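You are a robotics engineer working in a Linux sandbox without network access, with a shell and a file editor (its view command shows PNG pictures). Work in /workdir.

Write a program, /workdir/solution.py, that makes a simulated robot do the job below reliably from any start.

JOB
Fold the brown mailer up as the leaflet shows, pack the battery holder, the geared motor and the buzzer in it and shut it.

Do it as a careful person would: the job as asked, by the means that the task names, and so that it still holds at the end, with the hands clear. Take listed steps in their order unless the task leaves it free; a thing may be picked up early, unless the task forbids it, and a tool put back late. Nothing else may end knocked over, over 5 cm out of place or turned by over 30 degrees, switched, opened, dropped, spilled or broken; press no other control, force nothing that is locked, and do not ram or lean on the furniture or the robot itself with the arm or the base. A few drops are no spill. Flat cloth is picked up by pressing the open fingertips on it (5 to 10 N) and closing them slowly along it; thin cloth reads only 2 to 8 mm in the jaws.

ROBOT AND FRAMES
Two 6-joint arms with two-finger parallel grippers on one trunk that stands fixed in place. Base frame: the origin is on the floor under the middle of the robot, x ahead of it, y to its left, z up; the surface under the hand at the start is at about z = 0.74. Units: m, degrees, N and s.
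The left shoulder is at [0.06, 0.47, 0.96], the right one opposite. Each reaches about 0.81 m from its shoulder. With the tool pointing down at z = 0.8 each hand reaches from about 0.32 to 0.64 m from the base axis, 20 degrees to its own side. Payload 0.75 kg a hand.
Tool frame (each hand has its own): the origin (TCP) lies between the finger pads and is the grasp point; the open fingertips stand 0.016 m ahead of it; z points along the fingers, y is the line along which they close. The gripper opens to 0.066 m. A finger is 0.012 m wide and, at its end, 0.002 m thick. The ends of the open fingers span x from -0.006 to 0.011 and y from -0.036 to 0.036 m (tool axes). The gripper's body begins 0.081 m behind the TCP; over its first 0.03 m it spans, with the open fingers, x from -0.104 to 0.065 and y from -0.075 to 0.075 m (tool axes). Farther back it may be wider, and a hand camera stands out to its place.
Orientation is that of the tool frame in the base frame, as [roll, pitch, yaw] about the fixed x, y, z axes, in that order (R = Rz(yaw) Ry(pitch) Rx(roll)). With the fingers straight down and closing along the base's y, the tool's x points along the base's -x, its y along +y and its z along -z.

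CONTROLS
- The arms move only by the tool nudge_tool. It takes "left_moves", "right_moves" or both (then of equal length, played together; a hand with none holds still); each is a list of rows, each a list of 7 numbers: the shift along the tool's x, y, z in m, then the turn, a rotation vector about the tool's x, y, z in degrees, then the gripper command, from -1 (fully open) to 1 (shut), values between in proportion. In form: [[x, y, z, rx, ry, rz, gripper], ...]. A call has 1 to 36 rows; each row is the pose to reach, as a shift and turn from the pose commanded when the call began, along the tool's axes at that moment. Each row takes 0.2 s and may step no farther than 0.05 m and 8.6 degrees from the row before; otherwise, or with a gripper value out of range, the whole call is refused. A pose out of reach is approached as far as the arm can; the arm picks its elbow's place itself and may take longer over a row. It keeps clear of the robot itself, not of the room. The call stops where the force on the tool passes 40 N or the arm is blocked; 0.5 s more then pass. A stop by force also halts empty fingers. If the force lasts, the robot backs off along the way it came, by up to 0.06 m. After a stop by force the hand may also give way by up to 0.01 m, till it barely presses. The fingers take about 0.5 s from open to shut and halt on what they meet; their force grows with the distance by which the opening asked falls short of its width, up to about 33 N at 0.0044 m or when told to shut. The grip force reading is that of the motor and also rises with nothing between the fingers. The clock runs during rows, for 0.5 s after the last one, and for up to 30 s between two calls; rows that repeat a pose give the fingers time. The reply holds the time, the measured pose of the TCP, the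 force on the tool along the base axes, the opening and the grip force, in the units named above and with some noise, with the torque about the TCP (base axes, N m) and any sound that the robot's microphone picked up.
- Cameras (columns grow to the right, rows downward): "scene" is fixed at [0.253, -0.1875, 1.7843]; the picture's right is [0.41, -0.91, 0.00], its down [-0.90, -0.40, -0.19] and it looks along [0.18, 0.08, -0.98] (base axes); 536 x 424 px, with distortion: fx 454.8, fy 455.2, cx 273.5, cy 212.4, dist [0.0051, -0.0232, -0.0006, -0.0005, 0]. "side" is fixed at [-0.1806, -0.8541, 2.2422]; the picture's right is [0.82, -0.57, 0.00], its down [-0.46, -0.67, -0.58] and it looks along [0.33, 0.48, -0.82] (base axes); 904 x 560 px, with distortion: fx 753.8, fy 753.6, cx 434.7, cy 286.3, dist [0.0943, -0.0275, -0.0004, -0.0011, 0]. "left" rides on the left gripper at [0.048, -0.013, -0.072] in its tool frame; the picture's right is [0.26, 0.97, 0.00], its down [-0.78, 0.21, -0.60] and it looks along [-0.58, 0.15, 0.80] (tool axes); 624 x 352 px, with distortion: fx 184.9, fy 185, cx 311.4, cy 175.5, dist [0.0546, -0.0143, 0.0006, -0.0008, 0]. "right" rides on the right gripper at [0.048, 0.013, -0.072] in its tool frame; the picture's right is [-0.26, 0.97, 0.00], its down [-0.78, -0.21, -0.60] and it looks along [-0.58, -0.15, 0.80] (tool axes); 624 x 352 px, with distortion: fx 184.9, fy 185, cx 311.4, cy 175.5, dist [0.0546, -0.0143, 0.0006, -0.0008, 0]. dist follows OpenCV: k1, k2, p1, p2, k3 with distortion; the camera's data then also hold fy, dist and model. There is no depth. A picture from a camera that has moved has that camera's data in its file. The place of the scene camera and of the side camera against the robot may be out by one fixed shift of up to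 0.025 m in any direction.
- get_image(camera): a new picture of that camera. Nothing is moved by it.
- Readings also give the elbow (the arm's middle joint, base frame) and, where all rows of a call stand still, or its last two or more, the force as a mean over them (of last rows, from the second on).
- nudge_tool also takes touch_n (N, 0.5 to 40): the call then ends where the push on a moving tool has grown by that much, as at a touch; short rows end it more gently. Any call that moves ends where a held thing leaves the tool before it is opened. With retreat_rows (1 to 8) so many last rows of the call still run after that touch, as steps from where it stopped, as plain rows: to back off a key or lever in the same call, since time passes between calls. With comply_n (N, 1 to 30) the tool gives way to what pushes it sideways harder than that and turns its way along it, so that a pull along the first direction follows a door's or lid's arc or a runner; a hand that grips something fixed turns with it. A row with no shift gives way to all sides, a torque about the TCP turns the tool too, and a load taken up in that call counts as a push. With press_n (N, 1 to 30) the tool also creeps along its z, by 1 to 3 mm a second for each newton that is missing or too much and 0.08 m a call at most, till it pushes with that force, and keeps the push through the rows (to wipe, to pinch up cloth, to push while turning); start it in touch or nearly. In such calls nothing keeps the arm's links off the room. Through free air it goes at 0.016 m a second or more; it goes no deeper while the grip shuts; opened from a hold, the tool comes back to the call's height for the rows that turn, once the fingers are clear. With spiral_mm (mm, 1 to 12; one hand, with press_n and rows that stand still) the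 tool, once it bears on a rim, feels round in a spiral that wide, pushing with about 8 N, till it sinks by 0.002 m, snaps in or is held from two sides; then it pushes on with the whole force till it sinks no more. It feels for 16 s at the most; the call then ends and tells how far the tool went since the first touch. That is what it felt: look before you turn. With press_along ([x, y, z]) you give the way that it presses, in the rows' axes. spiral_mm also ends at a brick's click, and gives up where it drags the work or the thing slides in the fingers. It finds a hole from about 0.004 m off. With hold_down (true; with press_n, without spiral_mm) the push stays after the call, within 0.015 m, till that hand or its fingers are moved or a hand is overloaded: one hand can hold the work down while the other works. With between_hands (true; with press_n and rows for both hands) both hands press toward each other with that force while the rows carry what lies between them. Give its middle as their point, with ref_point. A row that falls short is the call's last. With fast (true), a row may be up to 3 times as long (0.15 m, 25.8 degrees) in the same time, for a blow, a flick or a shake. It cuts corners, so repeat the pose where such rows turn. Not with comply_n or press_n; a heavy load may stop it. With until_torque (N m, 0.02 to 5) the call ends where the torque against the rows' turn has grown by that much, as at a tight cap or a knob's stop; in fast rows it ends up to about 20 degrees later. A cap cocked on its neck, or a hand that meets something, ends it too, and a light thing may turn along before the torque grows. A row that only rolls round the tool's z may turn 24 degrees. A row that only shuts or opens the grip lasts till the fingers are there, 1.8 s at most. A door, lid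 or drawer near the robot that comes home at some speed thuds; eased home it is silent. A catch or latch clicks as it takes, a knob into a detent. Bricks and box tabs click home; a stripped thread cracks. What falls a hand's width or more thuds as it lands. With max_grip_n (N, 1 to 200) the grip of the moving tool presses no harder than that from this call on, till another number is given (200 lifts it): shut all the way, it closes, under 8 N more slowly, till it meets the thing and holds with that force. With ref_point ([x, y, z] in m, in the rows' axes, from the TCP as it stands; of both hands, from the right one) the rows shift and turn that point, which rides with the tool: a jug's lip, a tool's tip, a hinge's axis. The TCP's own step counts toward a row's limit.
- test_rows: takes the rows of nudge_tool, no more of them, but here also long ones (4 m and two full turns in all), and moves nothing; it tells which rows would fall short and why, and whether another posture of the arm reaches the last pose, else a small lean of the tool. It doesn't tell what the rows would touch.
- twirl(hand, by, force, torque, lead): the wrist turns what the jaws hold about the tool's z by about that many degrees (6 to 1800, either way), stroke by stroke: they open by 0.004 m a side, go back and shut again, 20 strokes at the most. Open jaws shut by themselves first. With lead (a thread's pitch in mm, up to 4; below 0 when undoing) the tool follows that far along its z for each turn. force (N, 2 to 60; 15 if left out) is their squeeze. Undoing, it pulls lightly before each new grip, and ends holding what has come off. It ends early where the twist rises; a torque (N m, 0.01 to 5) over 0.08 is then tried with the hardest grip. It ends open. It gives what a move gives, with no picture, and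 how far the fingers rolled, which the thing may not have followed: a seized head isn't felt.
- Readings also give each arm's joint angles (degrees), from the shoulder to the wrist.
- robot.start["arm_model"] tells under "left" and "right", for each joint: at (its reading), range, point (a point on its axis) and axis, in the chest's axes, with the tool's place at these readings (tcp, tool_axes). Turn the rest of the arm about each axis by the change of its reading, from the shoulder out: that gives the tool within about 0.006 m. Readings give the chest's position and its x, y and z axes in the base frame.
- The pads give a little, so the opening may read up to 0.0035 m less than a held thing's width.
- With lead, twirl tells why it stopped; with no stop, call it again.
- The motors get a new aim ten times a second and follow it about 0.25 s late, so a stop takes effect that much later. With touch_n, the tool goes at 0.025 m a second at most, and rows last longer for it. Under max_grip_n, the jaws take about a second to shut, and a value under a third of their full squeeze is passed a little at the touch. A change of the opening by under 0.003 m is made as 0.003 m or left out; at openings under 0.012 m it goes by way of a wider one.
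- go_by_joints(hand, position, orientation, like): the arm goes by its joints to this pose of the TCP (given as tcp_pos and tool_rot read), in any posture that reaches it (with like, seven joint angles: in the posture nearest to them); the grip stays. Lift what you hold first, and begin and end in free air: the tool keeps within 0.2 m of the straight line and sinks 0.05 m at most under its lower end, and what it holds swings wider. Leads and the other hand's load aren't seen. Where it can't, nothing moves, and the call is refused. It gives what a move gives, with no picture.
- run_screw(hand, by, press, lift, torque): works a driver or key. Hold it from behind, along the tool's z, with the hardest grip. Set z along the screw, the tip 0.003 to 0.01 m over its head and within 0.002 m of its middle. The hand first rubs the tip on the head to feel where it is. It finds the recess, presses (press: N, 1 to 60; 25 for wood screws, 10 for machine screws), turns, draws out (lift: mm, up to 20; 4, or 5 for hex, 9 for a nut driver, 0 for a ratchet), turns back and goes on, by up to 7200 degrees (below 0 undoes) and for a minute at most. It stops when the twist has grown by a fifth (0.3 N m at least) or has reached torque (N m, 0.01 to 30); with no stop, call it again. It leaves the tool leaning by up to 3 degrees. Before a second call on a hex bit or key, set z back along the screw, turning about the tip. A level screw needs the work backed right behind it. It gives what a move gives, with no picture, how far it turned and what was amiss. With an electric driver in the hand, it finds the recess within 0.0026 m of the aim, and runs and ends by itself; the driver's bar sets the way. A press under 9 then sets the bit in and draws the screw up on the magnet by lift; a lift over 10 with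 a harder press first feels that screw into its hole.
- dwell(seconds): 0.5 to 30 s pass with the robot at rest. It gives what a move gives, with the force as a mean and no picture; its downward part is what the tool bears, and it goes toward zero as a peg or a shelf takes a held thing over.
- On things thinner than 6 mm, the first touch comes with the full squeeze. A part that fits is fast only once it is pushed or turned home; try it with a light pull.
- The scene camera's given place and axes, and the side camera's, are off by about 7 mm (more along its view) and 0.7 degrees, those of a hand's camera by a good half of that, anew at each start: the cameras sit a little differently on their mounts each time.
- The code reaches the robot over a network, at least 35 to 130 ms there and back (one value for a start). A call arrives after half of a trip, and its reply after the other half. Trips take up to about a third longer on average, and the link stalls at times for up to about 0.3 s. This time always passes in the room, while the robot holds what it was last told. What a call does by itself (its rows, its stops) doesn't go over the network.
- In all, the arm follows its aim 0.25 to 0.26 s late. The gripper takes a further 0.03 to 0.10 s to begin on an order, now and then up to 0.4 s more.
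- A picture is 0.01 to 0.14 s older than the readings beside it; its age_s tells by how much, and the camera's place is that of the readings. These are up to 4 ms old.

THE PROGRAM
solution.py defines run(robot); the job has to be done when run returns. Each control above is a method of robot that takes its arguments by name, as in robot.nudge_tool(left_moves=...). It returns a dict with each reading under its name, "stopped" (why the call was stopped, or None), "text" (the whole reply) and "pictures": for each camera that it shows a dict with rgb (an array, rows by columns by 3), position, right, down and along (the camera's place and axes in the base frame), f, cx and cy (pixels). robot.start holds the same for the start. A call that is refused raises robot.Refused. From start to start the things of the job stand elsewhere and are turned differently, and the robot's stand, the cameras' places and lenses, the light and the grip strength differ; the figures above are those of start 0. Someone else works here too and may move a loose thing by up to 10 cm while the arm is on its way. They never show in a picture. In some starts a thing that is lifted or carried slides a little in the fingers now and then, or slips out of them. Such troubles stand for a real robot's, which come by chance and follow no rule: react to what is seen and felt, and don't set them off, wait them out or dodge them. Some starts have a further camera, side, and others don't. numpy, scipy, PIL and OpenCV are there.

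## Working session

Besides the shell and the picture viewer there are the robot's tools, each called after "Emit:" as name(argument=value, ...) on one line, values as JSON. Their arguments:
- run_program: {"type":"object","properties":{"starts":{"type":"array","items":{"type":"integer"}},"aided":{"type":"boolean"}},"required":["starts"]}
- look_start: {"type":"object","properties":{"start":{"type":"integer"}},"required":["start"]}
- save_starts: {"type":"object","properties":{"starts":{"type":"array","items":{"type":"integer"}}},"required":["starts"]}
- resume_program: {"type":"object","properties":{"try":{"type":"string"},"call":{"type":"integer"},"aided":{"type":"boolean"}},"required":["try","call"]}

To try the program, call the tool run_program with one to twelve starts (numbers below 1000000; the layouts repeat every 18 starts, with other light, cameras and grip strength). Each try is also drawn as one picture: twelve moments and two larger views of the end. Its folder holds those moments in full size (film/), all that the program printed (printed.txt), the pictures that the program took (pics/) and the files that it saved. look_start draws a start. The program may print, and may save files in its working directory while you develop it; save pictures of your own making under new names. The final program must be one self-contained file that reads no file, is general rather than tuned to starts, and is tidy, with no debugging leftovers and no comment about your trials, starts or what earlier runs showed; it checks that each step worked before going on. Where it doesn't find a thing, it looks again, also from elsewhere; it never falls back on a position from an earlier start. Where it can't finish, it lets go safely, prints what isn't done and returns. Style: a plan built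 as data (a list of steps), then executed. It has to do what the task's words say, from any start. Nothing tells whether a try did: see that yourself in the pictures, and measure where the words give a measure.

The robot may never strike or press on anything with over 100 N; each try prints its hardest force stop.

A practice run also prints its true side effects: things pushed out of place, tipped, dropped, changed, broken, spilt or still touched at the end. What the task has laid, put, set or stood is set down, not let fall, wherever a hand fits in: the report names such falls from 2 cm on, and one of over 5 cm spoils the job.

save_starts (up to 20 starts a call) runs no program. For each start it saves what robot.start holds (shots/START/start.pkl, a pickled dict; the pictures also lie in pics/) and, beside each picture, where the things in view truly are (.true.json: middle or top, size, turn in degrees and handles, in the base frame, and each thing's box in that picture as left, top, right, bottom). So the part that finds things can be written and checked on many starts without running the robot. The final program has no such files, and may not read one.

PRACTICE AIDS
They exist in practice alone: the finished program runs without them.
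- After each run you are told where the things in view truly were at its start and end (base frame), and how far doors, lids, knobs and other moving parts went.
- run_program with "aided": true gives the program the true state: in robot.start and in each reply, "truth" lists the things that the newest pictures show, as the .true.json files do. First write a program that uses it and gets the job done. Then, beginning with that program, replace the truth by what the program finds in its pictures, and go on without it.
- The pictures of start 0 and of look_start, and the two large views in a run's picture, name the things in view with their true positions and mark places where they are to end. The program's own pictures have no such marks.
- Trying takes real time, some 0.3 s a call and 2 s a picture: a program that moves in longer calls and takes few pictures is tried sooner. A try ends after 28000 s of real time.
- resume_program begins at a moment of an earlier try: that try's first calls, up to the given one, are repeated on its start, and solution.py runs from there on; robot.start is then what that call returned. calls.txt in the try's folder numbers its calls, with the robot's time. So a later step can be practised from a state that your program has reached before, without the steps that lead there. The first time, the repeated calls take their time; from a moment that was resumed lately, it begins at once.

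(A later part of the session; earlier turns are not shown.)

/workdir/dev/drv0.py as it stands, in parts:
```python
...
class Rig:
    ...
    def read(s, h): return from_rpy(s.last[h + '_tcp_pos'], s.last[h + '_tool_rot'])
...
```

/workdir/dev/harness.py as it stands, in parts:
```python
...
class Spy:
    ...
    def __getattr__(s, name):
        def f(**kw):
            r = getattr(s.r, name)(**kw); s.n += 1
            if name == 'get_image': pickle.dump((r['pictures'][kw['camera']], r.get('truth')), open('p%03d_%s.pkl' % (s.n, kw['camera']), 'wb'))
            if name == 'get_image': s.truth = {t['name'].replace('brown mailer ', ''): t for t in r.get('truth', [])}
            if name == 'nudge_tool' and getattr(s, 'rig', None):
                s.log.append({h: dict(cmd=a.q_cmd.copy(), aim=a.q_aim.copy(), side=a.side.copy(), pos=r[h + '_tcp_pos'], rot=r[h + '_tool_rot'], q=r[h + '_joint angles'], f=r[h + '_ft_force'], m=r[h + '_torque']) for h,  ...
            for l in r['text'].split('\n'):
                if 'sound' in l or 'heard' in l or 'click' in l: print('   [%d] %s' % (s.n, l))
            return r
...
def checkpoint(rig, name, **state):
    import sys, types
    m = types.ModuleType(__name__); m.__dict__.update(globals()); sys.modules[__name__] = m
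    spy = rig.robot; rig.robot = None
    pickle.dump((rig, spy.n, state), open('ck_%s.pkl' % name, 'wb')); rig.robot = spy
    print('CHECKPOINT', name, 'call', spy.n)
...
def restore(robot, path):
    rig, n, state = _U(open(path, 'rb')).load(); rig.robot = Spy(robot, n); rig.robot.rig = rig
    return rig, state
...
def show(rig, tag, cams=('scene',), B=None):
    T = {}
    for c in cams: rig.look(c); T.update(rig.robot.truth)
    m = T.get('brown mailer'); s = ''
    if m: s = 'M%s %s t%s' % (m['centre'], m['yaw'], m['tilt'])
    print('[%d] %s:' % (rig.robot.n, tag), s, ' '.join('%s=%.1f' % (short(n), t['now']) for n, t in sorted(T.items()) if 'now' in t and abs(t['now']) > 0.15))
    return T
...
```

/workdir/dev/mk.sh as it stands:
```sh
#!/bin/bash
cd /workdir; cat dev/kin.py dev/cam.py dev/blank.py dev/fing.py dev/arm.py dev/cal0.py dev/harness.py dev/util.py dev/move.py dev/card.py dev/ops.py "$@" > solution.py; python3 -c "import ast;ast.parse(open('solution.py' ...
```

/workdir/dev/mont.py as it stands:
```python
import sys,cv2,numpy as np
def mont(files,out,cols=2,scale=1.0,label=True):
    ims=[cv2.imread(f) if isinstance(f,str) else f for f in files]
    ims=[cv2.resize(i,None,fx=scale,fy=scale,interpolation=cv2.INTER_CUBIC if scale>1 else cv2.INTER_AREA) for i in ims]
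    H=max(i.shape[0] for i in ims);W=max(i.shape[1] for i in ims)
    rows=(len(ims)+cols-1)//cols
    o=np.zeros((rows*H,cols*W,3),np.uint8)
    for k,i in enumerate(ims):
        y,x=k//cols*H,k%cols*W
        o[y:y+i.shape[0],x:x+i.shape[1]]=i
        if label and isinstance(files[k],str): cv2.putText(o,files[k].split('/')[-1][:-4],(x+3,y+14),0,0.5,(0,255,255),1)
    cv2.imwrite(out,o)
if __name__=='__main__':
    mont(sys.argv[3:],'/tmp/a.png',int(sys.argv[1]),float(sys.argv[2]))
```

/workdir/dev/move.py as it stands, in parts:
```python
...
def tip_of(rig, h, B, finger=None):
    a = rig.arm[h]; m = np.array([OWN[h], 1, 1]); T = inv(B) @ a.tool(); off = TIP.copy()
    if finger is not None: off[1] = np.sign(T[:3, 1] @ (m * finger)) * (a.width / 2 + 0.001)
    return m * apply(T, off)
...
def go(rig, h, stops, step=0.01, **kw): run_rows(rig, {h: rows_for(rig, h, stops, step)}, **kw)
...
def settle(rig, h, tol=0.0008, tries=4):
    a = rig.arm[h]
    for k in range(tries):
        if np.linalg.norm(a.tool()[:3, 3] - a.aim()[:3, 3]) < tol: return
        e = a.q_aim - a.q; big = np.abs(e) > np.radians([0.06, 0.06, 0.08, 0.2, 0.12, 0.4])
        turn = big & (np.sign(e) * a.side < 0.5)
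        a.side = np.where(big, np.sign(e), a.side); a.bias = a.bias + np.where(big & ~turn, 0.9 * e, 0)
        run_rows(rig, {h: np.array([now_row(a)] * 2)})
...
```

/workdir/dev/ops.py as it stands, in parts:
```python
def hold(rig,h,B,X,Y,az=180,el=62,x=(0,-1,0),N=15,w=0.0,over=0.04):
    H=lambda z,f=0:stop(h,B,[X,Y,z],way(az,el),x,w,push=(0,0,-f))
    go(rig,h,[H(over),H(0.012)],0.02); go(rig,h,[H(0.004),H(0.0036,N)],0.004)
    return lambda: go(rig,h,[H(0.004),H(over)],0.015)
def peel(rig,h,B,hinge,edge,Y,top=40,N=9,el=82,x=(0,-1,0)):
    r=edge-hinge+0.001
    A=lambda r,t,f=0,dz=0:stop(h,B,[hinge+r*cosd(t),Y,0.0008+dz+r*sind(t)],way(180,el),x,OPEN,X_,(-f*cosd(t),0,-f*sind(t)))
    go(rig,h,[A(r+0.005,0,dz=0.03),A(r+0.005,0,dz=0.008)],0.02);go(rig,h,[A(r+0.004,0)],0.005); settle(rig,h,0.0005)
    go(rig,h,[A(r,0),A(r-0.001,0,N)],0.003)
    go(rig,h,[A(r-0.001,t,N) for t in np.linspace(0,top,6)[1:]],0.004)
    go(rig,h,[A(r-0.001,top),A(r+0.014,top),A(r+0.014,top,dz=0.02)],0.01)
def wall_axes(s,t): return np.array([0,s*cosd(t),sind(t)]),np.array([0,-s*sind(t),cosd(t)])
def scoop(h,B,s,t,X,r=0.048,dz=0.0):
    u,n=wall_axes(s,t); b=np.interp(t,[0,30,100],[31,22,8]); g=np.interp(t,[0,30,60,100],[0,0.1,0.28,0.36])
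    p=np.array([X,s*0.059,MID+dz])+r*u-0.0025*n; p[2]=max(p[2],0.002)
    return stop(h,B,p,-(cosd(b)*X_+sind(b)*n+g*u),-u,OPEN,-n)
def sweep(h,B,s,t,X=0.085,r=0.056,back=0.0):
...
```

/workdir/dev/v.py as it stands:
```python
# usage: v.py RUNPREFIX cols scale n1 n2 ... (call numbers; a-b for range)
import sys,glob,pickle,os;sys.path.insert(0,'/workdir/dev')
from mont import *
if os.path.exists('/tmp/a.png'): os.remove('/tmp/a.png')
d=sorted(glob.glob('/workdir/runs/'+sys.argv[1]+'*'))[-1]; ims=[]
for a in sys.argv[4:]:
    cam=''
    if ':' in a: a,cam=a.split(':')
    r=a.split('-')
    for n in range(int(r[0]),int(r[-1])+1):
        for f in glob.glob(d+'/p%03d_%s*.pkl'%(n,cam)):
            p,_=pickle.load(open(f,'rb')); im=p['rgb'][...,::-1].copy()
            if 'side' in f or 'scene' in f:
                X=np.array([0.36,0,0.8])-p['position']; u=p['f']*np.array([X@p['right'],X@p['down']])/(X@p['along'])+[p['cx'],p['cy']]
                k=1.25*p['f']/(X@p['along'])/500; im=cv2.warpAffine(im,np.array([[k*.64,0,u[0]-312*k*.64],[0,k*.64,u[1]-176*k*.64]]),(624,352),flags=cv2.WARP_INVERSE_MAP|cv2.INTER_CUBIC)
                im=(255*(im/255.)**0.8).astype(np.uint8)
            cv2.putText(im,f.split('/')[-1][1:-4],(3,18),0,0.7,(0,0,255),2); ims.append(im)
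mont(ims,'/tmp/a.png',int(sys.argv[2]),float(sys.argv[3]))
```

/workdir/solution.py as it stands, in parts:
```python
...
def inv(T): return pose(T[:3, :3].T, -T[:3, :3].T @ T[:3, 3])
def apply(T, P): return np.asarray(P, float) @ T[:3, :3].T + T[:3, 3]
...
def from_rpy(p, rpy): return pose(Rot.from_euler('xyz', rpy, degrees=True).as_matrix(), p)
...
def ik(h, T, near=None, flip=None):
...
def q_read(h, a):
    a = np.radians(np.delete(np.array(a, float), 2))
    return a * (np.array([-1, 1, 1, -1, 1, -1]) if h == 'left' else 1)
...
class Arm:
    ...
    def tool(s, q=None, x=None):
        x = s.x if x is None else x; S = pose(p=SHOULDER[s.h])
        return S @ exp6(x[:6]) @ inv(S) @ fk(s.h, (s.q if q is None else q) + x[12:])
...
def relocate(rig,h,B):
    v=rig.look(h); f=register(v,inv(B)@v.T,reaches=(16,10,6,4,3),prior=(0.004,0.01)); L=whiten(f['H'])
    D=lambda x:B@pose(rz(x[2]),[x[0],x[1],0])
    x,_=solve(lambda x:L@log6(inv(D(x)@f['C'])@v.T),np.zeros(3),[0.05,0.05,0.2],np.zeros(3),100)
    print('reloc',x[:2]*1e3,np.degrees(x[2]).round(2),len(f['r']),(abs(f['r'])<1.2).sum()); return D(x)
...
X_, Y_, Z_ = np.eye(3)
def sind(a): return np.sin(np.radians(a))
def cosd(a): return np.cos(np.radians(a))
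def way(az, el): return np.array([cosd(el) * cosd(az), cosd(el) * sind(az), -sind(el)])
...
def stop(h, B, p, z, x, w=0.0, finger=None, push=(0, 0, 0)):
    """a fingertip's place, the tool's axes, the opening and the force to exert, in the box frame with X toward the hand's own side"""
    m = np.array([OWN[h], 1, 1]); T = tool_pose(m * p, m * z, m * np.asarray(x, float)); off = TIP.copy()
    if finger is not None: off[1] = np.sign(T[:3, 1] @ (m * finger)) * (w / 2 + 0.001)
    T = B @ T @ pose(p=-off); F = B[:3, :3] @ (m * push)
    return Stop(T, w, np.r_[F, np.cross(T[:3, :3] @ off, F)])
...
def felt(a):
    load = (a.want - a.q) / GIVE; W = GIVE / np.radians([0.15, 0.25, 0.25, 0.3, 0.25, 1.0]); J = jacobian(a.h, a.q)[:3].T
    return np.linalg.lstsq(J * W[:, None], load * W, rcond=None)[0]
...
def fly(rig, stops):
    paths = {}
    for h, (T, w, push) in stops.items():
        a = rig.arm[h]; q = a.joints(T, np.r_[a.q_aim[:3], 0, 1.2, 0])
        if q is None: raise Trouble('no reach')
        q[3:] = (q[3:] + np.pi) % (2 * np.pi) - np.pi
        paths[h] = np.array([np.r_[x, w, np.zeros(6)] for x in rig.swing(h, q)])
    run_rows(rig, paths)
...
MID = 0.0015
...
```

```bash
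cd /workdir; python3 - <<'E'
s=open('dev/ops.py').read()
s=s.replace("def scoop(h,B,s,t,X,r=0.048,dz=0.0):","def scoop(h,B,s,t,X,r=0.048,dz=0.0,N=0.0):").replace("-u,OPEN,-n)","-u,OPEN,-n,(-N,0,0))")
open('dev/ops.py','w').write(s)
E
cat > dev/exp15.py <<'E'
def run(robot):
    rig,st=restore(robot,'/workdir/runs/020_start14/ck_peeled.pkl'); B=st['B']
    h='left'; o='right'; s=1
    go(rig,h,[scoop(h,B,s,0,0.17,dz=0.05),scoop(h,B,s,0,0.16,dz=0.012)],0.02); go(rig,h,[scoop(h,B,s,0,0.155)],0.005); settle(rig,h)
    tip=lambda t:tip_of(rig,h,B,-wall_axes(s,t)[1])*1e3
    go(rig,h,[scoop(h,B,s,0,0.097),scoop(h,B,s,0,0.095,N=4)],0.006); show(rig,'under %s'%tip(0),(h,'side'))
    for t in (8,16,30):
        go(rig,h,[scoop(h,B,s,t,0.095,N=4)],0.004); show(rig,'in %s'%tip(t),(h,))
    go(rig,h,[scoop(h,B,s,t,0.093,N=2) for t in (45,60)],0.01); show(rig,'60 %s'%tip(60),(h,'side'))
    go(rig,h,[scoop(h,B,s,t,0.092,N=2) for t in (75,90)],0.01); show(rig,'90 %s'%tip(90),(h,'side'))
    go(rig,h,[scoop(h,B,s,t,0.092) for t in (75,60,45,30)]+[scoop(h,B,s,25,0.17),scoop(h,B,s,25,0.19,dz=0.03)],0.015); show(rig,'free',(h,'side'))
    checkpoint(rig,'ph1',B=B)
E
dev/mk.sh dev/exp15.py
```

```text
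(no output)
```

Emit:
resume_program(try="020_start14", call=65, aided=true)

```text
start 14: the program ran to its end; ended at 145 s after 23 calls; force stops 0; side effects: homework box is still touched; picture: runs/021_start14/film.png
truly, at the start (base frame, m): brown mailer middle [0.309, -0.025, 0.741], turned -104.0 degrees; battery holder middle [0.396, 0.338, 0.749], turned 33.0 degrees; brown mailer inside top [0.313, -0.026, 0.743], turned -104.0 degrees; geared motor middle [0.352, -0.459, 0.749], turned 122.0 degrees; buzzer middle [0.489, -0.262, 0.748], turned 80.0 degrees; brown mailer left outer wall middle [0.341, 0.104, 0.741], turned to -0.0 degrees (shut 90.0, open 0.0); brown mailer left back ear middle [0.428, 0.071, 0.741], turned to 0.0 degrees (shut 90.0, open 0.0); brown mailer left wall top middle [0.35, 0.14, 0.741], turned to 0.0 degrees (shut 90.0, open 0.0); brown mailer left front ear middle [0.25, 0.115, 0.741], turned to -0.0 degrees (shut 90.0, open 0.0); brown mailer right back ear middle [0.368, -0.165, 0.741], turned to 0.0 degrees (shut 90.0, open 0.0); brown mailer back wall middle [0.399, -0.047, 0.741], turned to -0.0 degrees (shut 90.0, open 0.0); brown mailer left inner wall middle [0.359, 0.176, 0.741], turned to 0.0 degrees (shut 90.0, open 0.0); brown mailer right lid wing middle [0.461, -0.179, 0.741], turned to 0.0 degrees (shut 90.0, open 0.0); brown mailer right inner wall middle [0.259, -0.225, 0.741], turned to 0.0 degrees (shut 90.0, open 0.0); brown mailer front wall middle [0.219, -0.002, 0.741], turned to 0.0 degrees (shut 90.0, open 0.0); brown mailer right wall top middle [0.268, -0.189, 0.741], turned to 0.0 degrees (shut 90.0, open 0.0)
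truly, at the end (base frame, m): brown mailer middle [0.329, -0.003, 0.741], turned -94.0 degrees; battery holder middle [0.421, 0.413, 0.749], turned 35.0 degrees; brown mailer inside top [0.333, -0.004, 0.743], turned -94.0 degrees; geared motor middle [0.352, -0.459, 0.749], turned 122.0 degrees; buzzer middle [0.489, -0.262, 0.748], turned 80.0 degrees; brown mailer front wall middle [0.236, 0.002, 0.742], turned to 1.3 degrees (shut 90.0, open 0.0); brown mailer right front ear middle [0.23, -0.119, 0.742], turned to 0.3 degrees (shut 90.0, open 0.0); brown mailer right outer wall middle [0.32, -0.136, 0.742], turned to 0.6 degrees (shut 90.0, open 0.0); brown mailer left back ear middle [0.426, 0.111, 0.754], turned to 14.1 degrees (shut 90.0, open 0.0); brown mailer right wall top middle [0.318, -0.173, 0.742], turned to 0.1 degrees (shut 90.0, open 0.0); brown mailer left inner wall middle [0.342, 0.203, 0.742], turned to -0.0 degrees (shut 90.0, open 0.0); brown mailer left wall top middle [0.339, 0.166, 0.742], turned to 0.0 degrees (shut 90.0, open 0.0); brown mailer left outer wall middle [0.337, 0.129, 0.742], turned to 0.0 degrees (shut 90.0, open 0.0); brown mailer left lid wing middle [0.518, 0.097, 0.765], turned to 0.0 degrees (shut 90.0, open 0.0); brown mailer right back ear middle [0.412, -0.13, 0.748], turned to 0.0 degrees (shut 90.0, open 0.0); brown mailer back wall middle [0.421, -0.009, 0.748], turned to 11.4 degrees (shut 90.0, open 0.0)
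truly, parts that move: brown mailer left outer wall turns from 90 (shut) to 0 (open) degrees: -0 at the start, -0 to -0 on the way, 0 at the end; brown mailer left back ear turns from 90 (shut) to 0 (open) degrees: 0 at the start, 0 to 31.9 on the way, 14.1 at the end; brown mailer left wall top turns from 90 (shut) to 0 (open) degrees: 0 at the start, 0 to 0 on the way, 0 at the end; brown mailer left front ear turns from 90 (shut) to 0 (open) degrees: -0 at the start, -0 to -0 on the way, 0 at the end; brown mailer right back ear turns from 90 (shut) to 0 (open) degrees: 0 at the start, 0 to 0 on the way, 0 at the end; brown mailer back wall turns from 90 (shut) to 0 (open) degrees: -0 at the start, -0 to 33.5 on the way, 11.4 at the end; brown mailer left inner wall turns from 90 (shut) to 0 (open) degrees: 0 at the start, 0 to 0 on the way, -0 at the end; brown mailer right lid wing turns from 90 (shut) to 0 (open) degrees: 0 at the start, 0 to 0 on the way, 0 at the end
[73] under [ 98.  111.1   0.9]: M[0.329, -0.003, 0.742] -94.0 t0 Bk=0.8 LBE=27.0 lid=-0.8
[75] in [ 96.  107.8   1.8]: M[0.33, -0.004, 0.742] -94.0 t0 Bk=2.6 LBE=27.4 lid=-3.2
[77] in [ 96.5 105.7   4.5]: M[0.33, -0.004, 0.742] -94.0 t1 Bk=3.4 F=0.8 LBE=27.6 lid=-5.7
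[79] in [ 98.2 101.9  15.8]: M[0.329, -0.003, 0.745] -93.0 t3 Bk=11.0 F=3.1 LBE=25.3 lid=-0.9 ROW=0.6
[82] 60 [105.4  93.2  32.1]: M[0.325, 0.0, 0.75] -91.0 t8 Bk=14.5 F=8.3 LBE=29.6 RFE=0.3 ROW=2.0
[85] 90 [111.   79.3  46.3]: M[0.321, 0.003, 0.751] -89.0 t9 Bk=33.5 F=8.8 LBE=31.9 RFE=0.3 ROW=2.1
[88] free: M[0.329, -0.003, 0.741] -94.0 t0 Bk=11.4 F=1.3 LBE=14.1 RFE=0.3 ROW=0.6
CHECKPOINT ph1 call 88
```

```bash
cd /workdir; python3 dev/v.py 021 2 1.0 81-85
```

```text
(no output)
```

View /tmp/a.png

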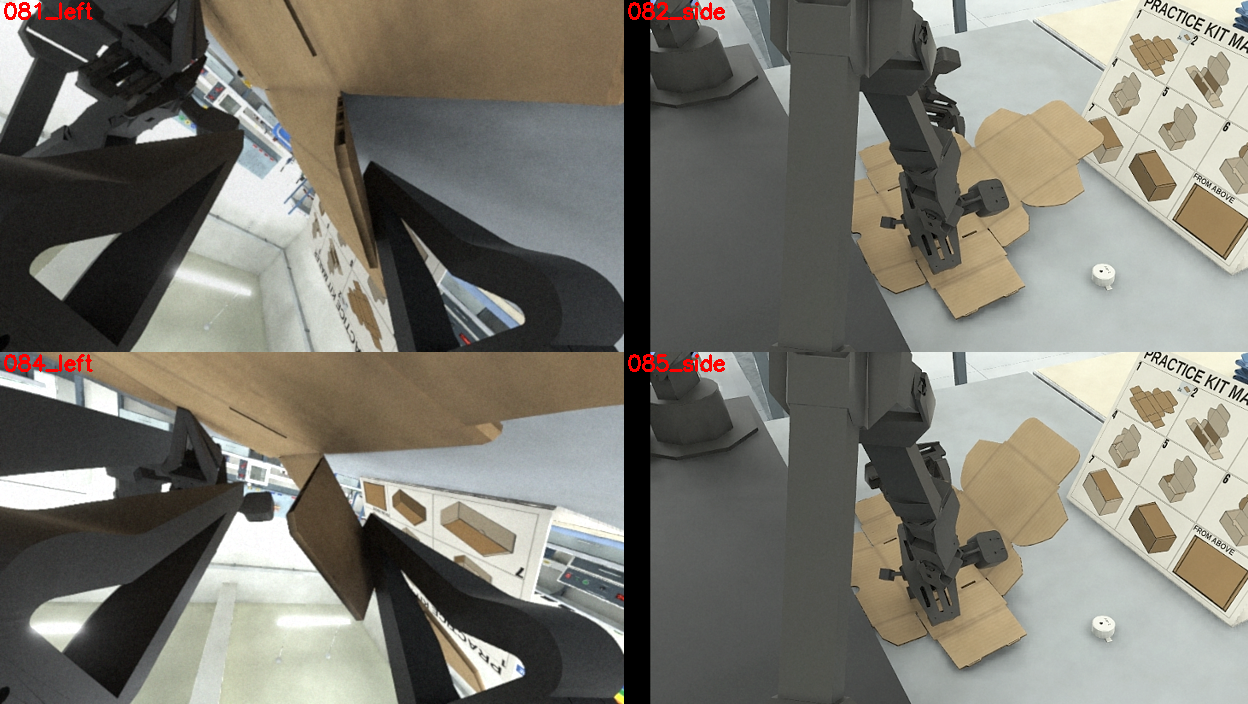

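```bash
cd /workdir
cat > dev/dry.py <<'E'
# offline dry run of solution.py: joint ranges and clearances per call
import sys,os,io
os.chdir('/tmp'); G={'__name__':'sol'}; exec(open('/workdir/solution.py').read(),G); np=G['np']
class Fake:
    start={}; Refused=Exception
class DSpy:
    def __init__(s,robot,n=0): s.n=n; s.truth={}; s.Refused=Exception
    def __getattr__(s,name):
        if name.startswith('__'): raise AttributeError(name)
        def f(**kw): s.n+=1; return dict(stopped=None,text='')
        return f
G['Spy']=DSpy
def take(s,r):
    s.reply=r
    for a in s.arm.values(): a.q=a.q_aim.copy(); a.width=(1-a.grip)/2*0.066
G['Rig'].take=take; G['Rig'].look=lambda s,c:None
G['relocate']=lambda rig,h,B,*a,**k:B
G['show']=lambda rig,tag,*a,**k:print('[%d]'%rig.robot.n,tag.split('[')[0]) or {}
G['checkpoint']=lambda *a,**k:None
rr=G['run_rows']
def run_rows(rig,paths,**kw):
    if '-v' in sys.argv:
        for h,p in paths.items():
            q=np.degrees(p[:,:6]); print('   %d %s n%d'%(rig.robot.n+1,h[0],len(p)),q[-1].round().astype(int),'q5min %.0f'%np.abs(q[:,4]).min())
    rr(rig,paths,**kw)
G['run_rows']=run_rows
G['run'](Fake())
E
python3 - <<'E'
s=open('/workdir/dev/ops.py').read()
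s+='''def lever(h,B,t,X=0.122,r=0.137,N=0.0,el=42,x=Y_,w=0.0,dz=0):
    u,n=wall_axes(1,t); p=np.array([X,0.059,MID+dz])+r*u-(0.0015+np.hypot(0.005*sind(t),0.002*cosd(t)))*n; p[2]=max(p[2],0.003)
    return stop(h,B,p,way(180,el),x,w,-Z_,N*n)
'''
open('/workdir/dev/ops.py','w').write(s)
E
cat > dev/exp16.py <<'E'
def run(robot):
    rig,st=restore(robot,'/workdir/runs/010_start14/ck_std.pkl'); B=st['B']
    h='left'; o='right'; x=Y_
    fly(rig,{h:stop(h,B,[0.16,0.19,0.07],way(180,80),x,OPEN,X_),o:stop(o,B,[0.06,0.19,0.07],way(180,62),x)})
    up=hold(rig,o,B,0.06,0.195,x=x); B=relocate(rig,h,B)
    peel(rig,h,B,0.0875,0.144,0.195,42,el=80,x=x); show(rig,'peeled',(h,))
    up(); up=hold(rig,o,B,0.03,-0.012,el=55,x=x,N=20); B=relocate(rig,h,B)
    checkpoint(rig,'peeled',B=B)
    go(rig,h,[lever(h,B,0,0.17,dz=0.05,x=x),lever(h,B,0,0.16,dz=0.012,x=x)],0.02); go(rig,h,[lever(h,B,0,0.155,x=x)],0.005); settle(rig,h)
    tip=lambda:'%s %s'%(tip_of(rig,h,B)*1e3,felt(rig.arm[h]))
    go(rig,h,[lever(h,B,0,0.115,x=x)],0.006); show(rig,'under '+tip(),(h,'side'))
    for t in (10,20,40,60,80,95):
        go(rig,h,[lever(h,B,t-5,0.112,x=x),lever(h,B,t,0.112,x=x)],0.015); show(rig,'%d '%t+tip(),('side',))
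    for t in (85,70,55):
        go(rig,h,[lever(h,B,t,0.112,x=x)],0.015); show(rig,'%d '%t+tip(),('side',))
    go(rig,h,[lever(h,B,35,0.112,x=x),lever(h,B,35,0.17,x=x)],0.015); show(rig,'free',(h,'side'))
    checkpoint(rig,'ph1',B=B)
E
dev/mk.sh dev/exp16.py; python3 dev/dry.py -v
```

```text
   48 l n30 [-35  49  57  -7  67 149] q5min 28
   48 r n28 [  35   46   69   27   48 -161] q5min 26
   49 r n4 [  34   53   68   29   43 -165] q5min 43
   50 r n6 [  34   54   68   30   42 -166] q5min 42
   51 l n5 [-36  57  54  -8  62 149] q5min 62
   52 l n2 [-36  58  54  -8  61 149] q5min 61
   53 l n5 [-36  58  52  -8  62 148] q5min 62
   54 l n15 [-38  57  47  -7  68 146] q5min 62
   55 l n8 [-37  53  49  -7  70 147] q5min 68
[55] peeled
   56 r n7 [  34   50   68   28   46 -163] q5min 42Traceback (most recent call last):
  File "/workdir/dev/dry.py", line 27, in <module>
    G['run'](Fake())
    ~~~~~~~~^^^^^^^^
  File "<string>", line 510, in run
  File "<string>", line 483, in hold
  File "<string>", line 432, in go
  File "<string>", line 411, in rows_for
sol.Trouble: the right hand cannot reach its aim [  45.3   35.4   98.8   45.4   26.  -173.9]
```

```bash
cd /workdir; python3 - <<'E'
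import pickle
st=pickle.load(open('shots/0/start.pkl','rb'))
for j in st['arm_model']['left']['joints'] if 'joints' in st['arm_model']['left'] else []: print(j)
print(st['arm_model']['left'].keys())
E
sed -i "s/x=Y_$/x=-Y_/; s/up=hold(rig,o,B,0.03,-0.012,el=55,x=x,N=20)/up=hold(rig,o,B,0.03,-0.018,el=62,x=-X_,N=20); x=[0.5,-0.8,-0.5]/" dev/exp16.py; dev/mk.sh dev/exp16.py; python3 dev/dry.py -v
```

```text
dict_keys(['at', 'range', 'point', 'axis', 'slides', 'tcp', 'tool_axes'])
   48 l n8 [-35  51  54  -7  69 -31] q5min 32
   48 r n8 [34 47 67 27 49 19] q5min 28
   49 r n4 [34 54 66 29 44 15] q5min 44
   50 r n7 [34 55 65 29 44 14] q5min 44
   51 l n5 [-36  58  51  -8  64 -31] q5min 64
   52 l n2 [-36  59  51  -8  63 -31] q5min 63
   53 l n5 [-36  60  49  -8  64 -31] q5min 63
   54 l n15 [-37  59  43  -7  70 -34] q5min 64
   55 l n8 [-36  55  45  -7  72 -33] q5min 70
[55] peeled
   56 r n7 [34 51 66 28 47 17] q5min 44
   57 r n21 [ 55  35 107  43  17 105] q5min 17
   58 r n8 [ 55  36 106  45  16 103] q5min 16
   59 l n14 [-20  53  79 -61  51  65] q5min 47
   60 l n2 [-20  54  78 -62  51  65] q5min 51
   61 l n7 [-24  56  73 -61  49  60] q5min 49
[61] under 
   62 l n2 [-25  53  74 -60  49  59] q5min 49
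[62] 10 
   63 l n2 [-25  50  76 -60  50  57] q5min 50
[63] 20 
   64 l n4 [-26  42  84 -59  50  55] q5min 50
[64] 40 
   65 l n4 [-28  33  93 -60  48  55] q5min 48
[65] 60 
   66 l n4 [-30  25 103 -62  45  57] q5min 45
[66] 80 
   67 l n3 [-33  20 111 -66  42  59] q5min 42
[67] 95 
   68 l n2 [-31  23 105 -63  44  57] q5min 43
[68] 85 
   69 l n3 [-29  29  98 -61  47  56] q5min 45
[69] 70 
   70 l n3 [-27  35  90 -60  49  55] q5min 47
[70] 55 
   71 l n8 [-19  41  88 -59  53  62] q5min 49
[71] free
```

```bash
cd /workdir; python3 -c "
import pickle
st=pickle.load(open('shots/0/start.pkl','rb')); print(st['arm_model']['left']['range'])"
sed -i "s/-0.018,el=62/-0.018,el=76/; s/(10,20,40,60,80,95)/(10,20,40,60,80)/; s/for t in (85,70,55)/for t in (72,60,48)/; s/B,35,/B,28,/g" dev/exp16.py; dev/mk.sh dev/exp16.py; python3 dev/dry.py -v | grep ' r '
```

```text
[[-175.0, 175.0], [-104.0, 70.0], [0.0, 0.0], [2.0, 178.0], [-175.0, 175.0], [-105.0, 126.0], [-175.0, 175.0]]
   48 r n8 [34 47 67 27 49 19] q5min 28
   49 r n4 [34 54 66 29 44 15] q5min 44
   50 r n7 [34 55 65 29 44 14] q5min 44
   56 r n7 [34 51 66 28 47 17] q5min 44
   57 r n21 [ 59  37  95  10  32 140] q5min 32
   58 r n8 [ 59  38  95  10  31 139] q5min 31
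```

Emit:
resume_program(try="010_start14", call=47, aided=true)

```text
start 14: the program ran to its end; ended at 148 s after 46 calls; force stops 0; side effects: homework box is still touched; picture: runs/022_start14/film.png
truly, at the start (base frame, m): brown mailer middle [0.309, -0.025, 0.741], turned -104.0 degrees; battery holder middle [0.396, 0.338, 0.749], turned 33.0 degrees; brown mailer inside top [0.313, -0.026, 0.743], turned -104.0 degrees; geared motor middle [0.352, -0.459, 0.749], turned 122.0 degrees; buzzer middle [0.489, -0.262, 0.748], turned 80.0 degrees; brown mailer left outer wall middle [0.341, 0.104, 0.741], turned to -0.0 degrees (shut 90.0, open 0.0); brown mailer left back ear middle [0.428, 0.071, 0.741], turned to 0.0 degrees (shut 90.0, open 0.0); brown mailer left wall top middle [0.35, 0.14, 0.741], turned to 0.0 degrees (shut 90.0, open 0.0); brown mailer left front ear middle [0.25, 0.115, 0.741], turned to -0.0 degrees (shut 90.0, open 0.0); brown mailer right back ear middle [0.368, -0.165, 0.741], turned to 0.0 degrees (shut 90.0, open 0.0); brown mailer back wall middle [0.399, -0.047, 0.741], turned to -0.0 degrees (shut 90.0, open 0.0); brown mailer left inner wall middle [0.359, 0.176, 0.741], turned to 0.0 degrees (shut 90.0, open 0.0); brown mailer right lid wing middle [0.461, -0.179, 0.741], turned to 0.0 degrees (shut 90.0, open 0.0); brown mailer right inner wall middle [0.259, -0.225, 0.741], turned to 0.0 degrees (shut 90.0, open 0.0); brown mailer front wall middle [0.219, -0.002, 0.741], turned to 0.0 degrees (shut 90.0, open 0.0); brown mailer right wall top middle [0.268, -0.189, 0.741], turned to 0.0 degrees (shut 90.0, open 0.0)
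truly, at the end (base frame, m): brown mailer middle [0.332, -0.005, 0.741], turned -96.0 degrees; battery holder middle [0.421, 0.413, 0.749], turned 35.0 degrees; brown mailer inside top [0.336, -0.005, 0.743], turned -96.0 degrees; geared motor middle [0.352, -0.459, 0.749], turned 122.0 degrees; buzzer middle [0.489, -0.262, 0.748], turned 80.0 degrees; brown mailer front wall middle [0.24, 0.004, 0.742], turned to 0.0 degrees (shut 90.0, open 0.0); brown mailer right outer wall middle [0.319, -0.137, 0.742], turned to 0.0 degrees (shut 90.0, open 0.0); brown mailer left lid wing middle [0.527, 0.089, 0.742], turned to -0.0 degrees (shut 90.0, open 0.0); brown mailer right front ear middle [0.229, -0.117, 0.742], turned to 0.0 degrees (shut 90.0, open 0.0); brown mailer back wall middle [0.425, -0.014, 0.742], turned to 0.0 degrees (shut 90.0, open 0.0); brown mailer left back ear middle [0.435, 0.107, 0.742], turned to 0.0 degrees (shut 90.0, open 0.0); brown mailer right wall top middle [0.316, -0.174, 0.742], turned to 0.1 degrees (shut 90.0, open 0.0); brown mailer right back ear middle [0.412, -0.134, 0.742], turned to 0.0 degrees (shut 90.0, open 0.0); brown mailer right inner wall middle [0.312, -0.211, 0.742], turned to -0.0 degrees (shut 90.0, open 0.0); brown mailer left outer wall middle [0.345, 0.127, 0.742], turned to 0.0 degrees (shut 90.0, open 0.0); brown mailer left front ear middle [0.252, 0.125, 0.742], turned to 0.0 degrees (shut 90.0, open 0.0)
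truly, parts that move: brown mailer left outer wall turns from 90 (shut) to 0 (open) degrees: -0 at the start, -0 to -0 on the way, 0 at the end; brown mailer left back ear turns from 90 (shut) to 0 (open) degrees: 0 at the start, 0 to 0 on the way, 0 at the end; brown mailer left wall top turns from 90 (shut) to 0 (open) degrees: 0 at the start, 0 to 0 on the way, 0 at the end; brown mailer left front ear turns from 90 (shut) to 0 (open) degrees: -0 at the start, -0 to -0 on the way, 0 at the end; brown mailer right back ear turns from 90 (shut) to 0 (open) degrees: 0 at the start, 0 to 0 on the way, 0 at the end; brown mailer back wall turns from 90 (shut) to 0 (open) degrees: -0 at the start, -0 to -0 on the way, 0 at the end; brown mailer left inner wall turns from 90 (shut) to 0 (open) degrees: 0 at the start, 0 to 0 on the way, -0 at the end; brown mailer right lid wing turns from 90 (shut) to 0 (open) degrees: 0 at the start, 0 to 0 on the way, 0 at the end
reloc [-0.3  0.6] -0.47 65 60
[61] peeled: M[0.329, -0.003, 0.742] -94.0 t0 
reloc [0.2 0.8] -0.48 76 68
CHECKPOINT peeled call 65
[74] under [134.  208.5   5.1] [ 4.6 -9.5 -5.6]: M[0.332, -0.005, 0.741] -95.0 t0 
[76] 10 [106.8 189.7  18.7] [-0.9  2.3  3.2]: M[0.332, -0.005, 0.741] -96.0 t0 
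[78] 20 [110.6 186.   41.5] [ 1.1 -0.5  1.3]: M[0.332, -0.005, 0.741] -96.0 t0 
[80] 40 [112.6 166.6  82.4] [ 0.  -0.5  1.9]: M[0.332, -0.005, 0.741] -96.0 t0 
[82] 60 [112.3 132.8 115.4] [-2.   1.3  1.9]: M[0.332, -0.005, 0.741] -96.0 t0 
[84] 80 [112.7  89.5 134.7] [-0.7 -0.1  0.6]: M[0.332, -0.005, 0.741] -96.0 t0 
[86] 72 [112.7 107.4 131.2] [ 2.  -2.5 -1.8]: M[0.332, -0.005, 0.741] -96.0 t0 
[88] 60 [111.4 131.6 117. ] [-0.8  0.9  1. ]: M[0.332, -0.005, 0.741] -96.0 t0 
[90] 48 [110.9 153.5  98.9] [-0.7  0.9  1.5]: M[0.332, -0.005, 0.741] -96.0 t0 
[93] free: M[0.332, -0.005, 0.741] -96.0 t0 
CHECKPOINT ph1 call 93
```

```bash
cd /workdir; cat > dev/lg.py <<'E'
# usage: lg.py RUN ck hand [finger +1/-1/0] : tip aim vs read per nudge call in own-side box coords
import sys,glob,os
d=sorted(glob.glob('/workdir/runs/'+sys.argv[1]+'*'))[-1]
exec(open('/workdir/solution.py').read())
class F: start={}; Refused=None
rig,st=restore(F(),glob.glob('/workdir/runs/'+sys.argv[2])[0]); B=st['B']; h=sys.argv[3]; a=rig.arm[h]; m=np.array([OWN[h],1,1]); w=float(sys.argv[4])
last=None
for i,l in enumerate(pickle.load(open(d+'/log.pkl','rb'))):
    l=l[h]
    if last is not None and np.allclose(last,l['cmd']): continue
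    last=l['cmd']; q=ik(h,from_rpy(l['pos'],l['rot']),q_read(h,l['q']))
    def tip(q):
        T=inv(B)@a.tool(q); off=TIP.copy(); off[1]=np.sign(T[:3,1]@(m*X_))*w*1e-3; return m*apply(T,off)*1e3
    print(l.get('n',i),'aim',tip(l['aim']),'is',tip(q),'F',l['f'])
E
sed -i "s/dict(cmd=a.q_cmd.copy(),/dict(n=s.n, cmd=a.q_cmd.copy(),/" dev/harness.py; python3 dev/lg.py 022 022*/ck_peeled.pkl left 34 | head -12; python3 dev/v.py 022 2 1.0 51 61
```

```text
0 aim [163.  185.9  70. ] is [162.9 184.5  71.8] F [-11.2, 7.4, -0.5]
3 aim [151.9 192.9   8.8] is [154.  191.6   6.1] F [-11.8, 8.3, 3.0]
4 aim [150.9 192.9   0.8] is [151.2 193.7   2.6] F [-11.9, 8.2, 2.5]
5 aim [150.9 192.9   0.8] is [150.4 194.5   0.4] F [-3.5, 1.3, 1.7]
6 aim [150.9 192.9   0.8] is [151.  192.8   0.2] F [-4.3, 2.4, 3.1]
7 aim [150.9 192.9   0.8] is [150.4 193.4   0.2] F [14.3, -10.4, -4.6]
8 aim [150.9 192.9   0.8] is [150.  192.5   0.4] F [8.5, -5.2, -5.0]
9 aim [145.9 193.    0.8] is [144.5 194.    1.4] F [-6.9, 13.1, 3.7]
10 aim [131.4 193.1  38.6] is [108.4 177.6  34. ] F [-12.9, 11.3, 1.1]
11 aim [142.5 193.   68.6] is [142.  194.4  68.1] F [3.6, -3.5, -4.9]
15 aim [176.6 217.8  -8.4] is [176.1 218.   -7.4] F [-4.1, 2.2, 3.3]
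16 aim [171.6 217.8 -15.4] is [172.6 218.9 -14. ] F [-7.2, 3.5, 4.5]
```

View /tmp/a.png

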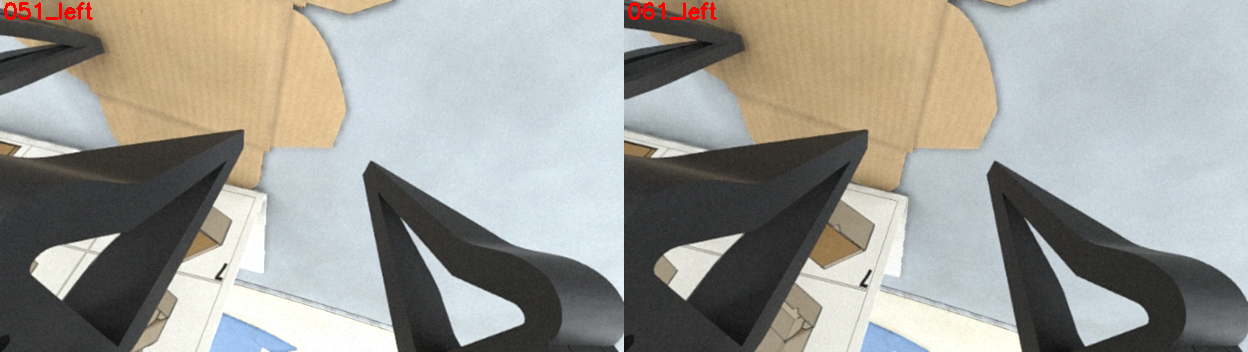

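```bash
cd /workdir; python3 - <<'E'
s=open('dev/ops.py').read()
s=s.replace("""    go(rig,h,[A(r-0.001,t,N) for t in np.linspace(0,top,6)[1:]],0.004)
""","""    if DEBUG:
        for t in np.linspace(0,top,5):
            go(rig,h,[A(r-0.001,t,N)],0.004); show(rig,'  peel %d %s %s'%(t,tip_of(rig,h,B,X_)*1e3,felt(rig.arm[h])),(h,))
    else: go(rig,h,[A(r-0.001,t,N) for t in np.linspace(0,top,6)[1:]],0.004)
""")
s='DEBUG=1\n'+s
open('dev/ops.py','w').write(s)
E
sed -i "s/B,0.06,0.195,x=x/B,0.01,0.195,x=x/; s/show(rig,'peeled',(h,))/T=show(rig,'peeled',(h,))\n    if T.get('left lid wing',{}).get('now',20)<8: return/" dev/exp16.py; dev/mk.sh dev/exp16.py; python3 dev/dry.py | grep TIGHT
```

```text
(no output)
```

Emit:
resume_program(try="010_start14", call=47, aided=true)

```text
start 14: the program ran to its end; ended at 118 s after 23 calls; force stops 0; side effects: homework box lid is still touched; picture: runs/023_start14/film.png
truly, at the start (base frame, m): brown mailer middle [0.309, -0.025, 0.741], turned -104.0 degrees; battery holder middle [0.396, 0.338, 0.749], turned 33.0 degrees; brown mailer inside top [0.313, -0.026, 0.743], turned -104.0 degrees; geared motor middle [0.352, -0.459, 0.749], turned 122.0 degrees; buzzer middle [0.489, -0.262, 0.748], turned 80.0 degrees; brown mailer left outer wall middle [0.341, 0.104, 0.741], turned to -0.0 degrees (shut 90.0, open 0.0); brown mailer left back ear middle [0.428, 0.071, 0.741], turned to 0.0 degrees (shut 90.0, open 0.0); brown mailer left wall top middle [0.35, 0.14, 0.741], turned to 0.0 degrees (shut 90.0, open 0.0); brown mailer left front ear middle [0.25, 0.115, 0.741], turned to -0.0 degrees (shut 90.0, open 0.0); brown mailer right back ear middle [0.368, -0.165, 0.741], turned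 to 0.0 degrees (shut 90.0, open 0.0); brown mailer back wall middle [0.399, -0.047, 0.741], turned to -0.0 degrees (shut 90.0, open 0.0); brown mailer left inner wall middle [0.359, 0.176, 0.741], turned to 0.0 degrees (shut 90.0, open 0.0); brown mailer right lid wing middle [0.461, -0.179, 0.741], turned to 0.0 degrees (shut 90.0, open 0.0); brown mailer right inner wall middle [0.259, -0.225, 0.741], turned to 0.0 degrees (shut 90.0, open 0.0); brown mailer front wall middle [0.219, -0.002, 0.741], turned to 0.0 degrees (shut 90.0, open 0.0); brown mailer right wall top middle [0.268, -0.189, 0.741], turned to 0.0 degrees (shut 90.0, open 0.0)
truly, at the end (base frame, m): brown mailer middle [0.329, -0.003, 0.742], turned -94.0 degrees; battery holder middle [0.421, 0.413, 0.749], turned 35.0 degrees; brown mailer inside top [0.333, -0.003, 0.743], turned -94.0 degrees; geared motor middle [0.352, -0.459, 0.749], turned 122.0 degrees; buzzer middle [0.489, -0.262, 0.748], turned 80.0 degrees; brown mailer lid middle [0.513, -0.014, 0.741], turned to 0.0 degrees (shut 90.0, open 0.0); brown mailer tuck flap middle [0.601, -0.019, 0.741], turned to 0.0 degrees (shut 90.0, open 0.0); brown mailer left lid wing middle [0.52, 0.098, 0.743], turned to 3.4 degrees (shut 90.0, open 0.0); brown mailer right lid wing middle [0.507, -0.126, 0.742], turned to 0.0 degrees (shut 90.0, open 0.0); brown mailer back wall middle [0.422, -0.008, 0.742], turned to -0.0 degrees (shut 90.0, open 0.0); brown mailer left back ear middle [0.428, 0.113, 0.742], turned to 0.0 degrees (shut 90.0, open 0.0); brown mailer right back ear middle [0.413, -0.129, 0.742], turned to 0.0 degrees (shut 90.0, open 0.0); brown mailer left outer wall middle [0.337, 0.13, 0.742], turned to -0.0 degrees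 (shut 90.0, open 0.0); brown mailer left wall top middle [0.34, 0.167, 0.742], turned to 0.0 degrees (shut 90.0, open 0.0); brown mailer right outer wall middle [0.321, -0.135, 0.742], turned to -0.0 degrees (shut 90.0, open 0.0); brown mailer left inner wall middle [0.342, 0.204, 0.742], turned to -0.0 degrees (shut 90.0, open 0.0)
truly, parts that move: brown mailer left outer wall turns from 90 (shut) to 0 (open) degrees: -0 at the start, -0 to -0 on the way, -0 at the end; brown mailer left back ear turns from 90 (shut) to 0 (open) degrees: 0 at the start, 0 to 0 on the way, 0 at the end; brown mailer left wall top turns from 90 (shut) to 0 (open) degrees: 0 at the start, 0 to 0 on the way, 0 at the end; brown mailer left front ear turns from 90 (shut) to 0 (open) degrees: -0 at the start, -0 to -0 on the way, 0 at the end; brown mailer right back ear turns from 90 (shut) to 0 (open) degrees: 0 at the start, 0 to 0 on the way, 0 at the end; brown mailer back wall turns from 90 (shut) to 0 (open) degrees: -0 at the start, -0 to -0 on the way, -0 at the end; brown mailer left inner wall turns from 90 (shut) to 0 (open) degrees: 0 at the start, 0 to 0 on the way, -0 at the end; brown mailer right lid wing turns from 90 (shut) to 0 (open) degrees: 0 at the start, 0 to 0 on the way, 0 at the end
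reloc [-0.7  0.5] -0.55 67 62
[60]   peel 0 [142.7 195.    0.6] [-4.7 -5.6  2.8]: M[0.329, -0.003, 0.742] -94.0 t0 
[62]   peel 10 [142.6 195.    8. ] [-7.7 -3.1  5.3]: M[0.329, -0.003, 0.742] -94.0 t0 LLW=7.2
[64]   peel 21 [140.8 195.2  16.8] [-4.9 -5.2  2.7]: M[0.329, -0.003, 0.742] -94.0 t0 LLW=15.8
[66]   peel 31 [105.8 174.4  27.2] [-0.6  2.   1.4]: M[0.329, -0.003, 0.742] -94.0 t0 LLW=3.4
[68]   peel 42 [106.4 177.8  33. ] [-2.3  2.2  1.9]: M[0.329, -0.003, 0.742] -94.0 t0 LLW=3.4
[70] peeled: M[0.329, -0.003, 0.742] -94.0 t0 LLW=3.4
```

```bash
cd /workdir; cat > dev/ops.py <<'E'
DEBUG=1
def hold(rig,h,B,X,Y,az=180,el=62,x=(0,-1,0),N=22,w=0.0,over=0.04):
    H=lambda z,f=0:stop(h,B,[X,Y,z],way(az,el),x,w,push=(0,0,-f))
    go(rig,h,[H(over),H(0.012)],0.02); go(rig,h,[H(0.004),H(0.0036,N)],0.004)
    return lambda: go(rig,h,[H(0.004),H(over)],0.015)
def peel(rig,h,B,edge,r,Y,top=36,N=11,el=82,x=(0,-1,0)):
    def A(p,t=0,f=0,out=0,up=0):
        u=np.array([cosd(t),0,sind(t)])
        return stop(h,B,p+r*(u-X_)+out*u+up*Z_,way(180,el),x,OPEN,X_,-f*u)
    p=np.array([edge+0.001,Y,0.0006])
    go(rig,h,[A(p,out=0.005,up=0.03),A(p,out=0.005,up=0.008)],0.02);go(rig,h,[A(p,out=0.004)],0.005); settle(rig,h,0.0007,2)
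    go(rig,h,[A(p),A(p,f=N/2)],0.003)
    for k in range(2):
        p[:2]=tip_of(rig,h,B,X_)[:2]; go(rig,h,[A(p,f=N)])
        if DEBUG: print('  anchor',p*1e3,tip_of(rig,h,B,X_)*1e3,felt(rig.arm[h]))
    if DEBUG:
        for t in np.linspace(0,top,5)[1:]:
            go(rig,h,[A(p,t,N)],0.004); show(rig,'  peel %d %s %s'%(t,tip_of(rig,h,B,X_)*1e3,felt(rig.arm[h])),(h,))
    else: go(rig,h,[A(p,t,N) for t in np.linspace(0,top,6)[1:]],0.004)
    go(rig,h,[A(p,top),A(p,top,out=0.014),A(p,top,out=0.014,up=0.02)],0.01)
def wall_axes(s,t): return np.array([0,s*cosd(t),sind(t)]),np.array([0,-s*sind(t),cosd(t)])
def scoop(h,B,s,t,X,r=0.048,dz=0.0,N=0.0,g0=0.0):
    u,n=wall_axes(s,t); b=np.interp(t,[0,30,100],[31,22,8]); g=np.interp(t,[0,60,100],[g0,0.28,0.36])
    p=np.array([X,s*0.059,MID+dz])+r*u-0.0025*n; p[2]=max(p[2],0.001)
    return stop(h,B,p,-(np.sqrt(1-min(g,0)**2-sind(b)**2)*X_+sind(b)*n+g*u),-u,OPEN,-n,(-N,0,0))
def sweep(h,B,s,t,X=0.085,r=0.056,back=0.0,N=0.0):
    u,n=wall_axes(s,t); p=np.array([X,s*0.059,MID])+r*u-(0.0015+np.hypot(0.005*sind(t),0.002*cosd(t))+back)*n
    el=np.interp(p[2],[0.02,0.06],[36,20])
    return stop(h,B,p,way(180,el),-Y_,0.0,push=N*n)
E
cat > dev/exp16.py <<'E'
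def run(robot):
    rig,st=restore(robot,'/workdir/runs/010_start14/ck_std.pkl'); B=st['B']
    h='left'; o='right'; x=-Y_
    fly(rig,{h:stop(h,B,[0.16,0.19,0.07],way(180,80),x,OPEN,X_),o:stop(o,B,[0.03,0.19,0.07],way(180,62),x)})
    up=hold(rig,o,B,0.015,0.195,x=x); B=relocate(rig,h,B)
    peel(rig,h,B,0.144,0.057,0.195,36,el=80,x=x); T=show(rig,'peeled',(h,))
    if T.get('left lid wing',{}).get('now',20)<3: return
    up(); up=hold(rig,o,B,0.03,-0.018,el=76,x=-X_); B=relocate(rig,h,B)
    checkpoint(rig,'peeled',B=B)
    L=lambda t,X,dz=0:scoop(h,B,1,t,X,0.137,dz,g0=-0.35)
    go(rig,h,[L(0,0.17,0.05),L(0,0.16,0.012)],0.02); go(rig,h,[L(0,0.153)],0.005); settle(rig,h)
    tip=lambda t:'%s %s'%(tip_of(rig,h,B,-wall_axes(1,t)[1])*1e3,felt(rig.arm[h]))
    go(rig,h,[L(0,0.115)],0.006); show(rig,'under '+tip(0),(h,'side'))
    for t in (10,20,40,60,80):
        go(rig,h,[L(t-5,0.112),L(t,0.112)],0.015); show(rig,'%d '%t+tip(t),('side',))
    for t in (72,60,48):
        go(rig,h,[L(t,0.112)],0.015); show(rig,'%d '%t+tip(t),('side',))
    go(rig,h,[L(28,0.112),L(28,0.17)],0.015); show(rig,'free',(h,'side'))
    checkpoint(rig,'ph1',B=B)
E
dev/mk.sh dev/exp16.py; python3 dev/dry.py -v | grep -v peel | tail -22
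```

```text
   64 l n13 [ -23   44   99 -104   37   59] q5min 32
   65 l n3 [ -24   46   98 -106   37   60] q5min 37
   66 l n7 [ -29   48   93 -107   34   58] q5min 34
[66] under 
   67 l n2 [ -27   47   95 -110   41   67] q5min 38
[67] 10 
   68 l n2 [ -26   45   97 -108   48   75] q5min 45
[68] 20 
   69 l n4 [ -25   39  102 -102   54   89] q5min 50
[69] 40 
   70 l n6 [-27  31 109 -96  53 104] q5min 53
[70] 60 
   71 l n5 [ -30   24  123 -108   52  135] q5min 52
[71] 80 
   72 l n2 [ -29   26  118 -103   52  122] q5min 52
[72] 72 
   73 l n3 [-27  31 109 -96  53 104] q5min 52
[73] 60 
   74 l n3 [ -25   36  105 -100   54   95] q5min 53
[74] 48 
   75 l n8 [ -18   41  104 -101   57   83] q5min 52
[75] free
```

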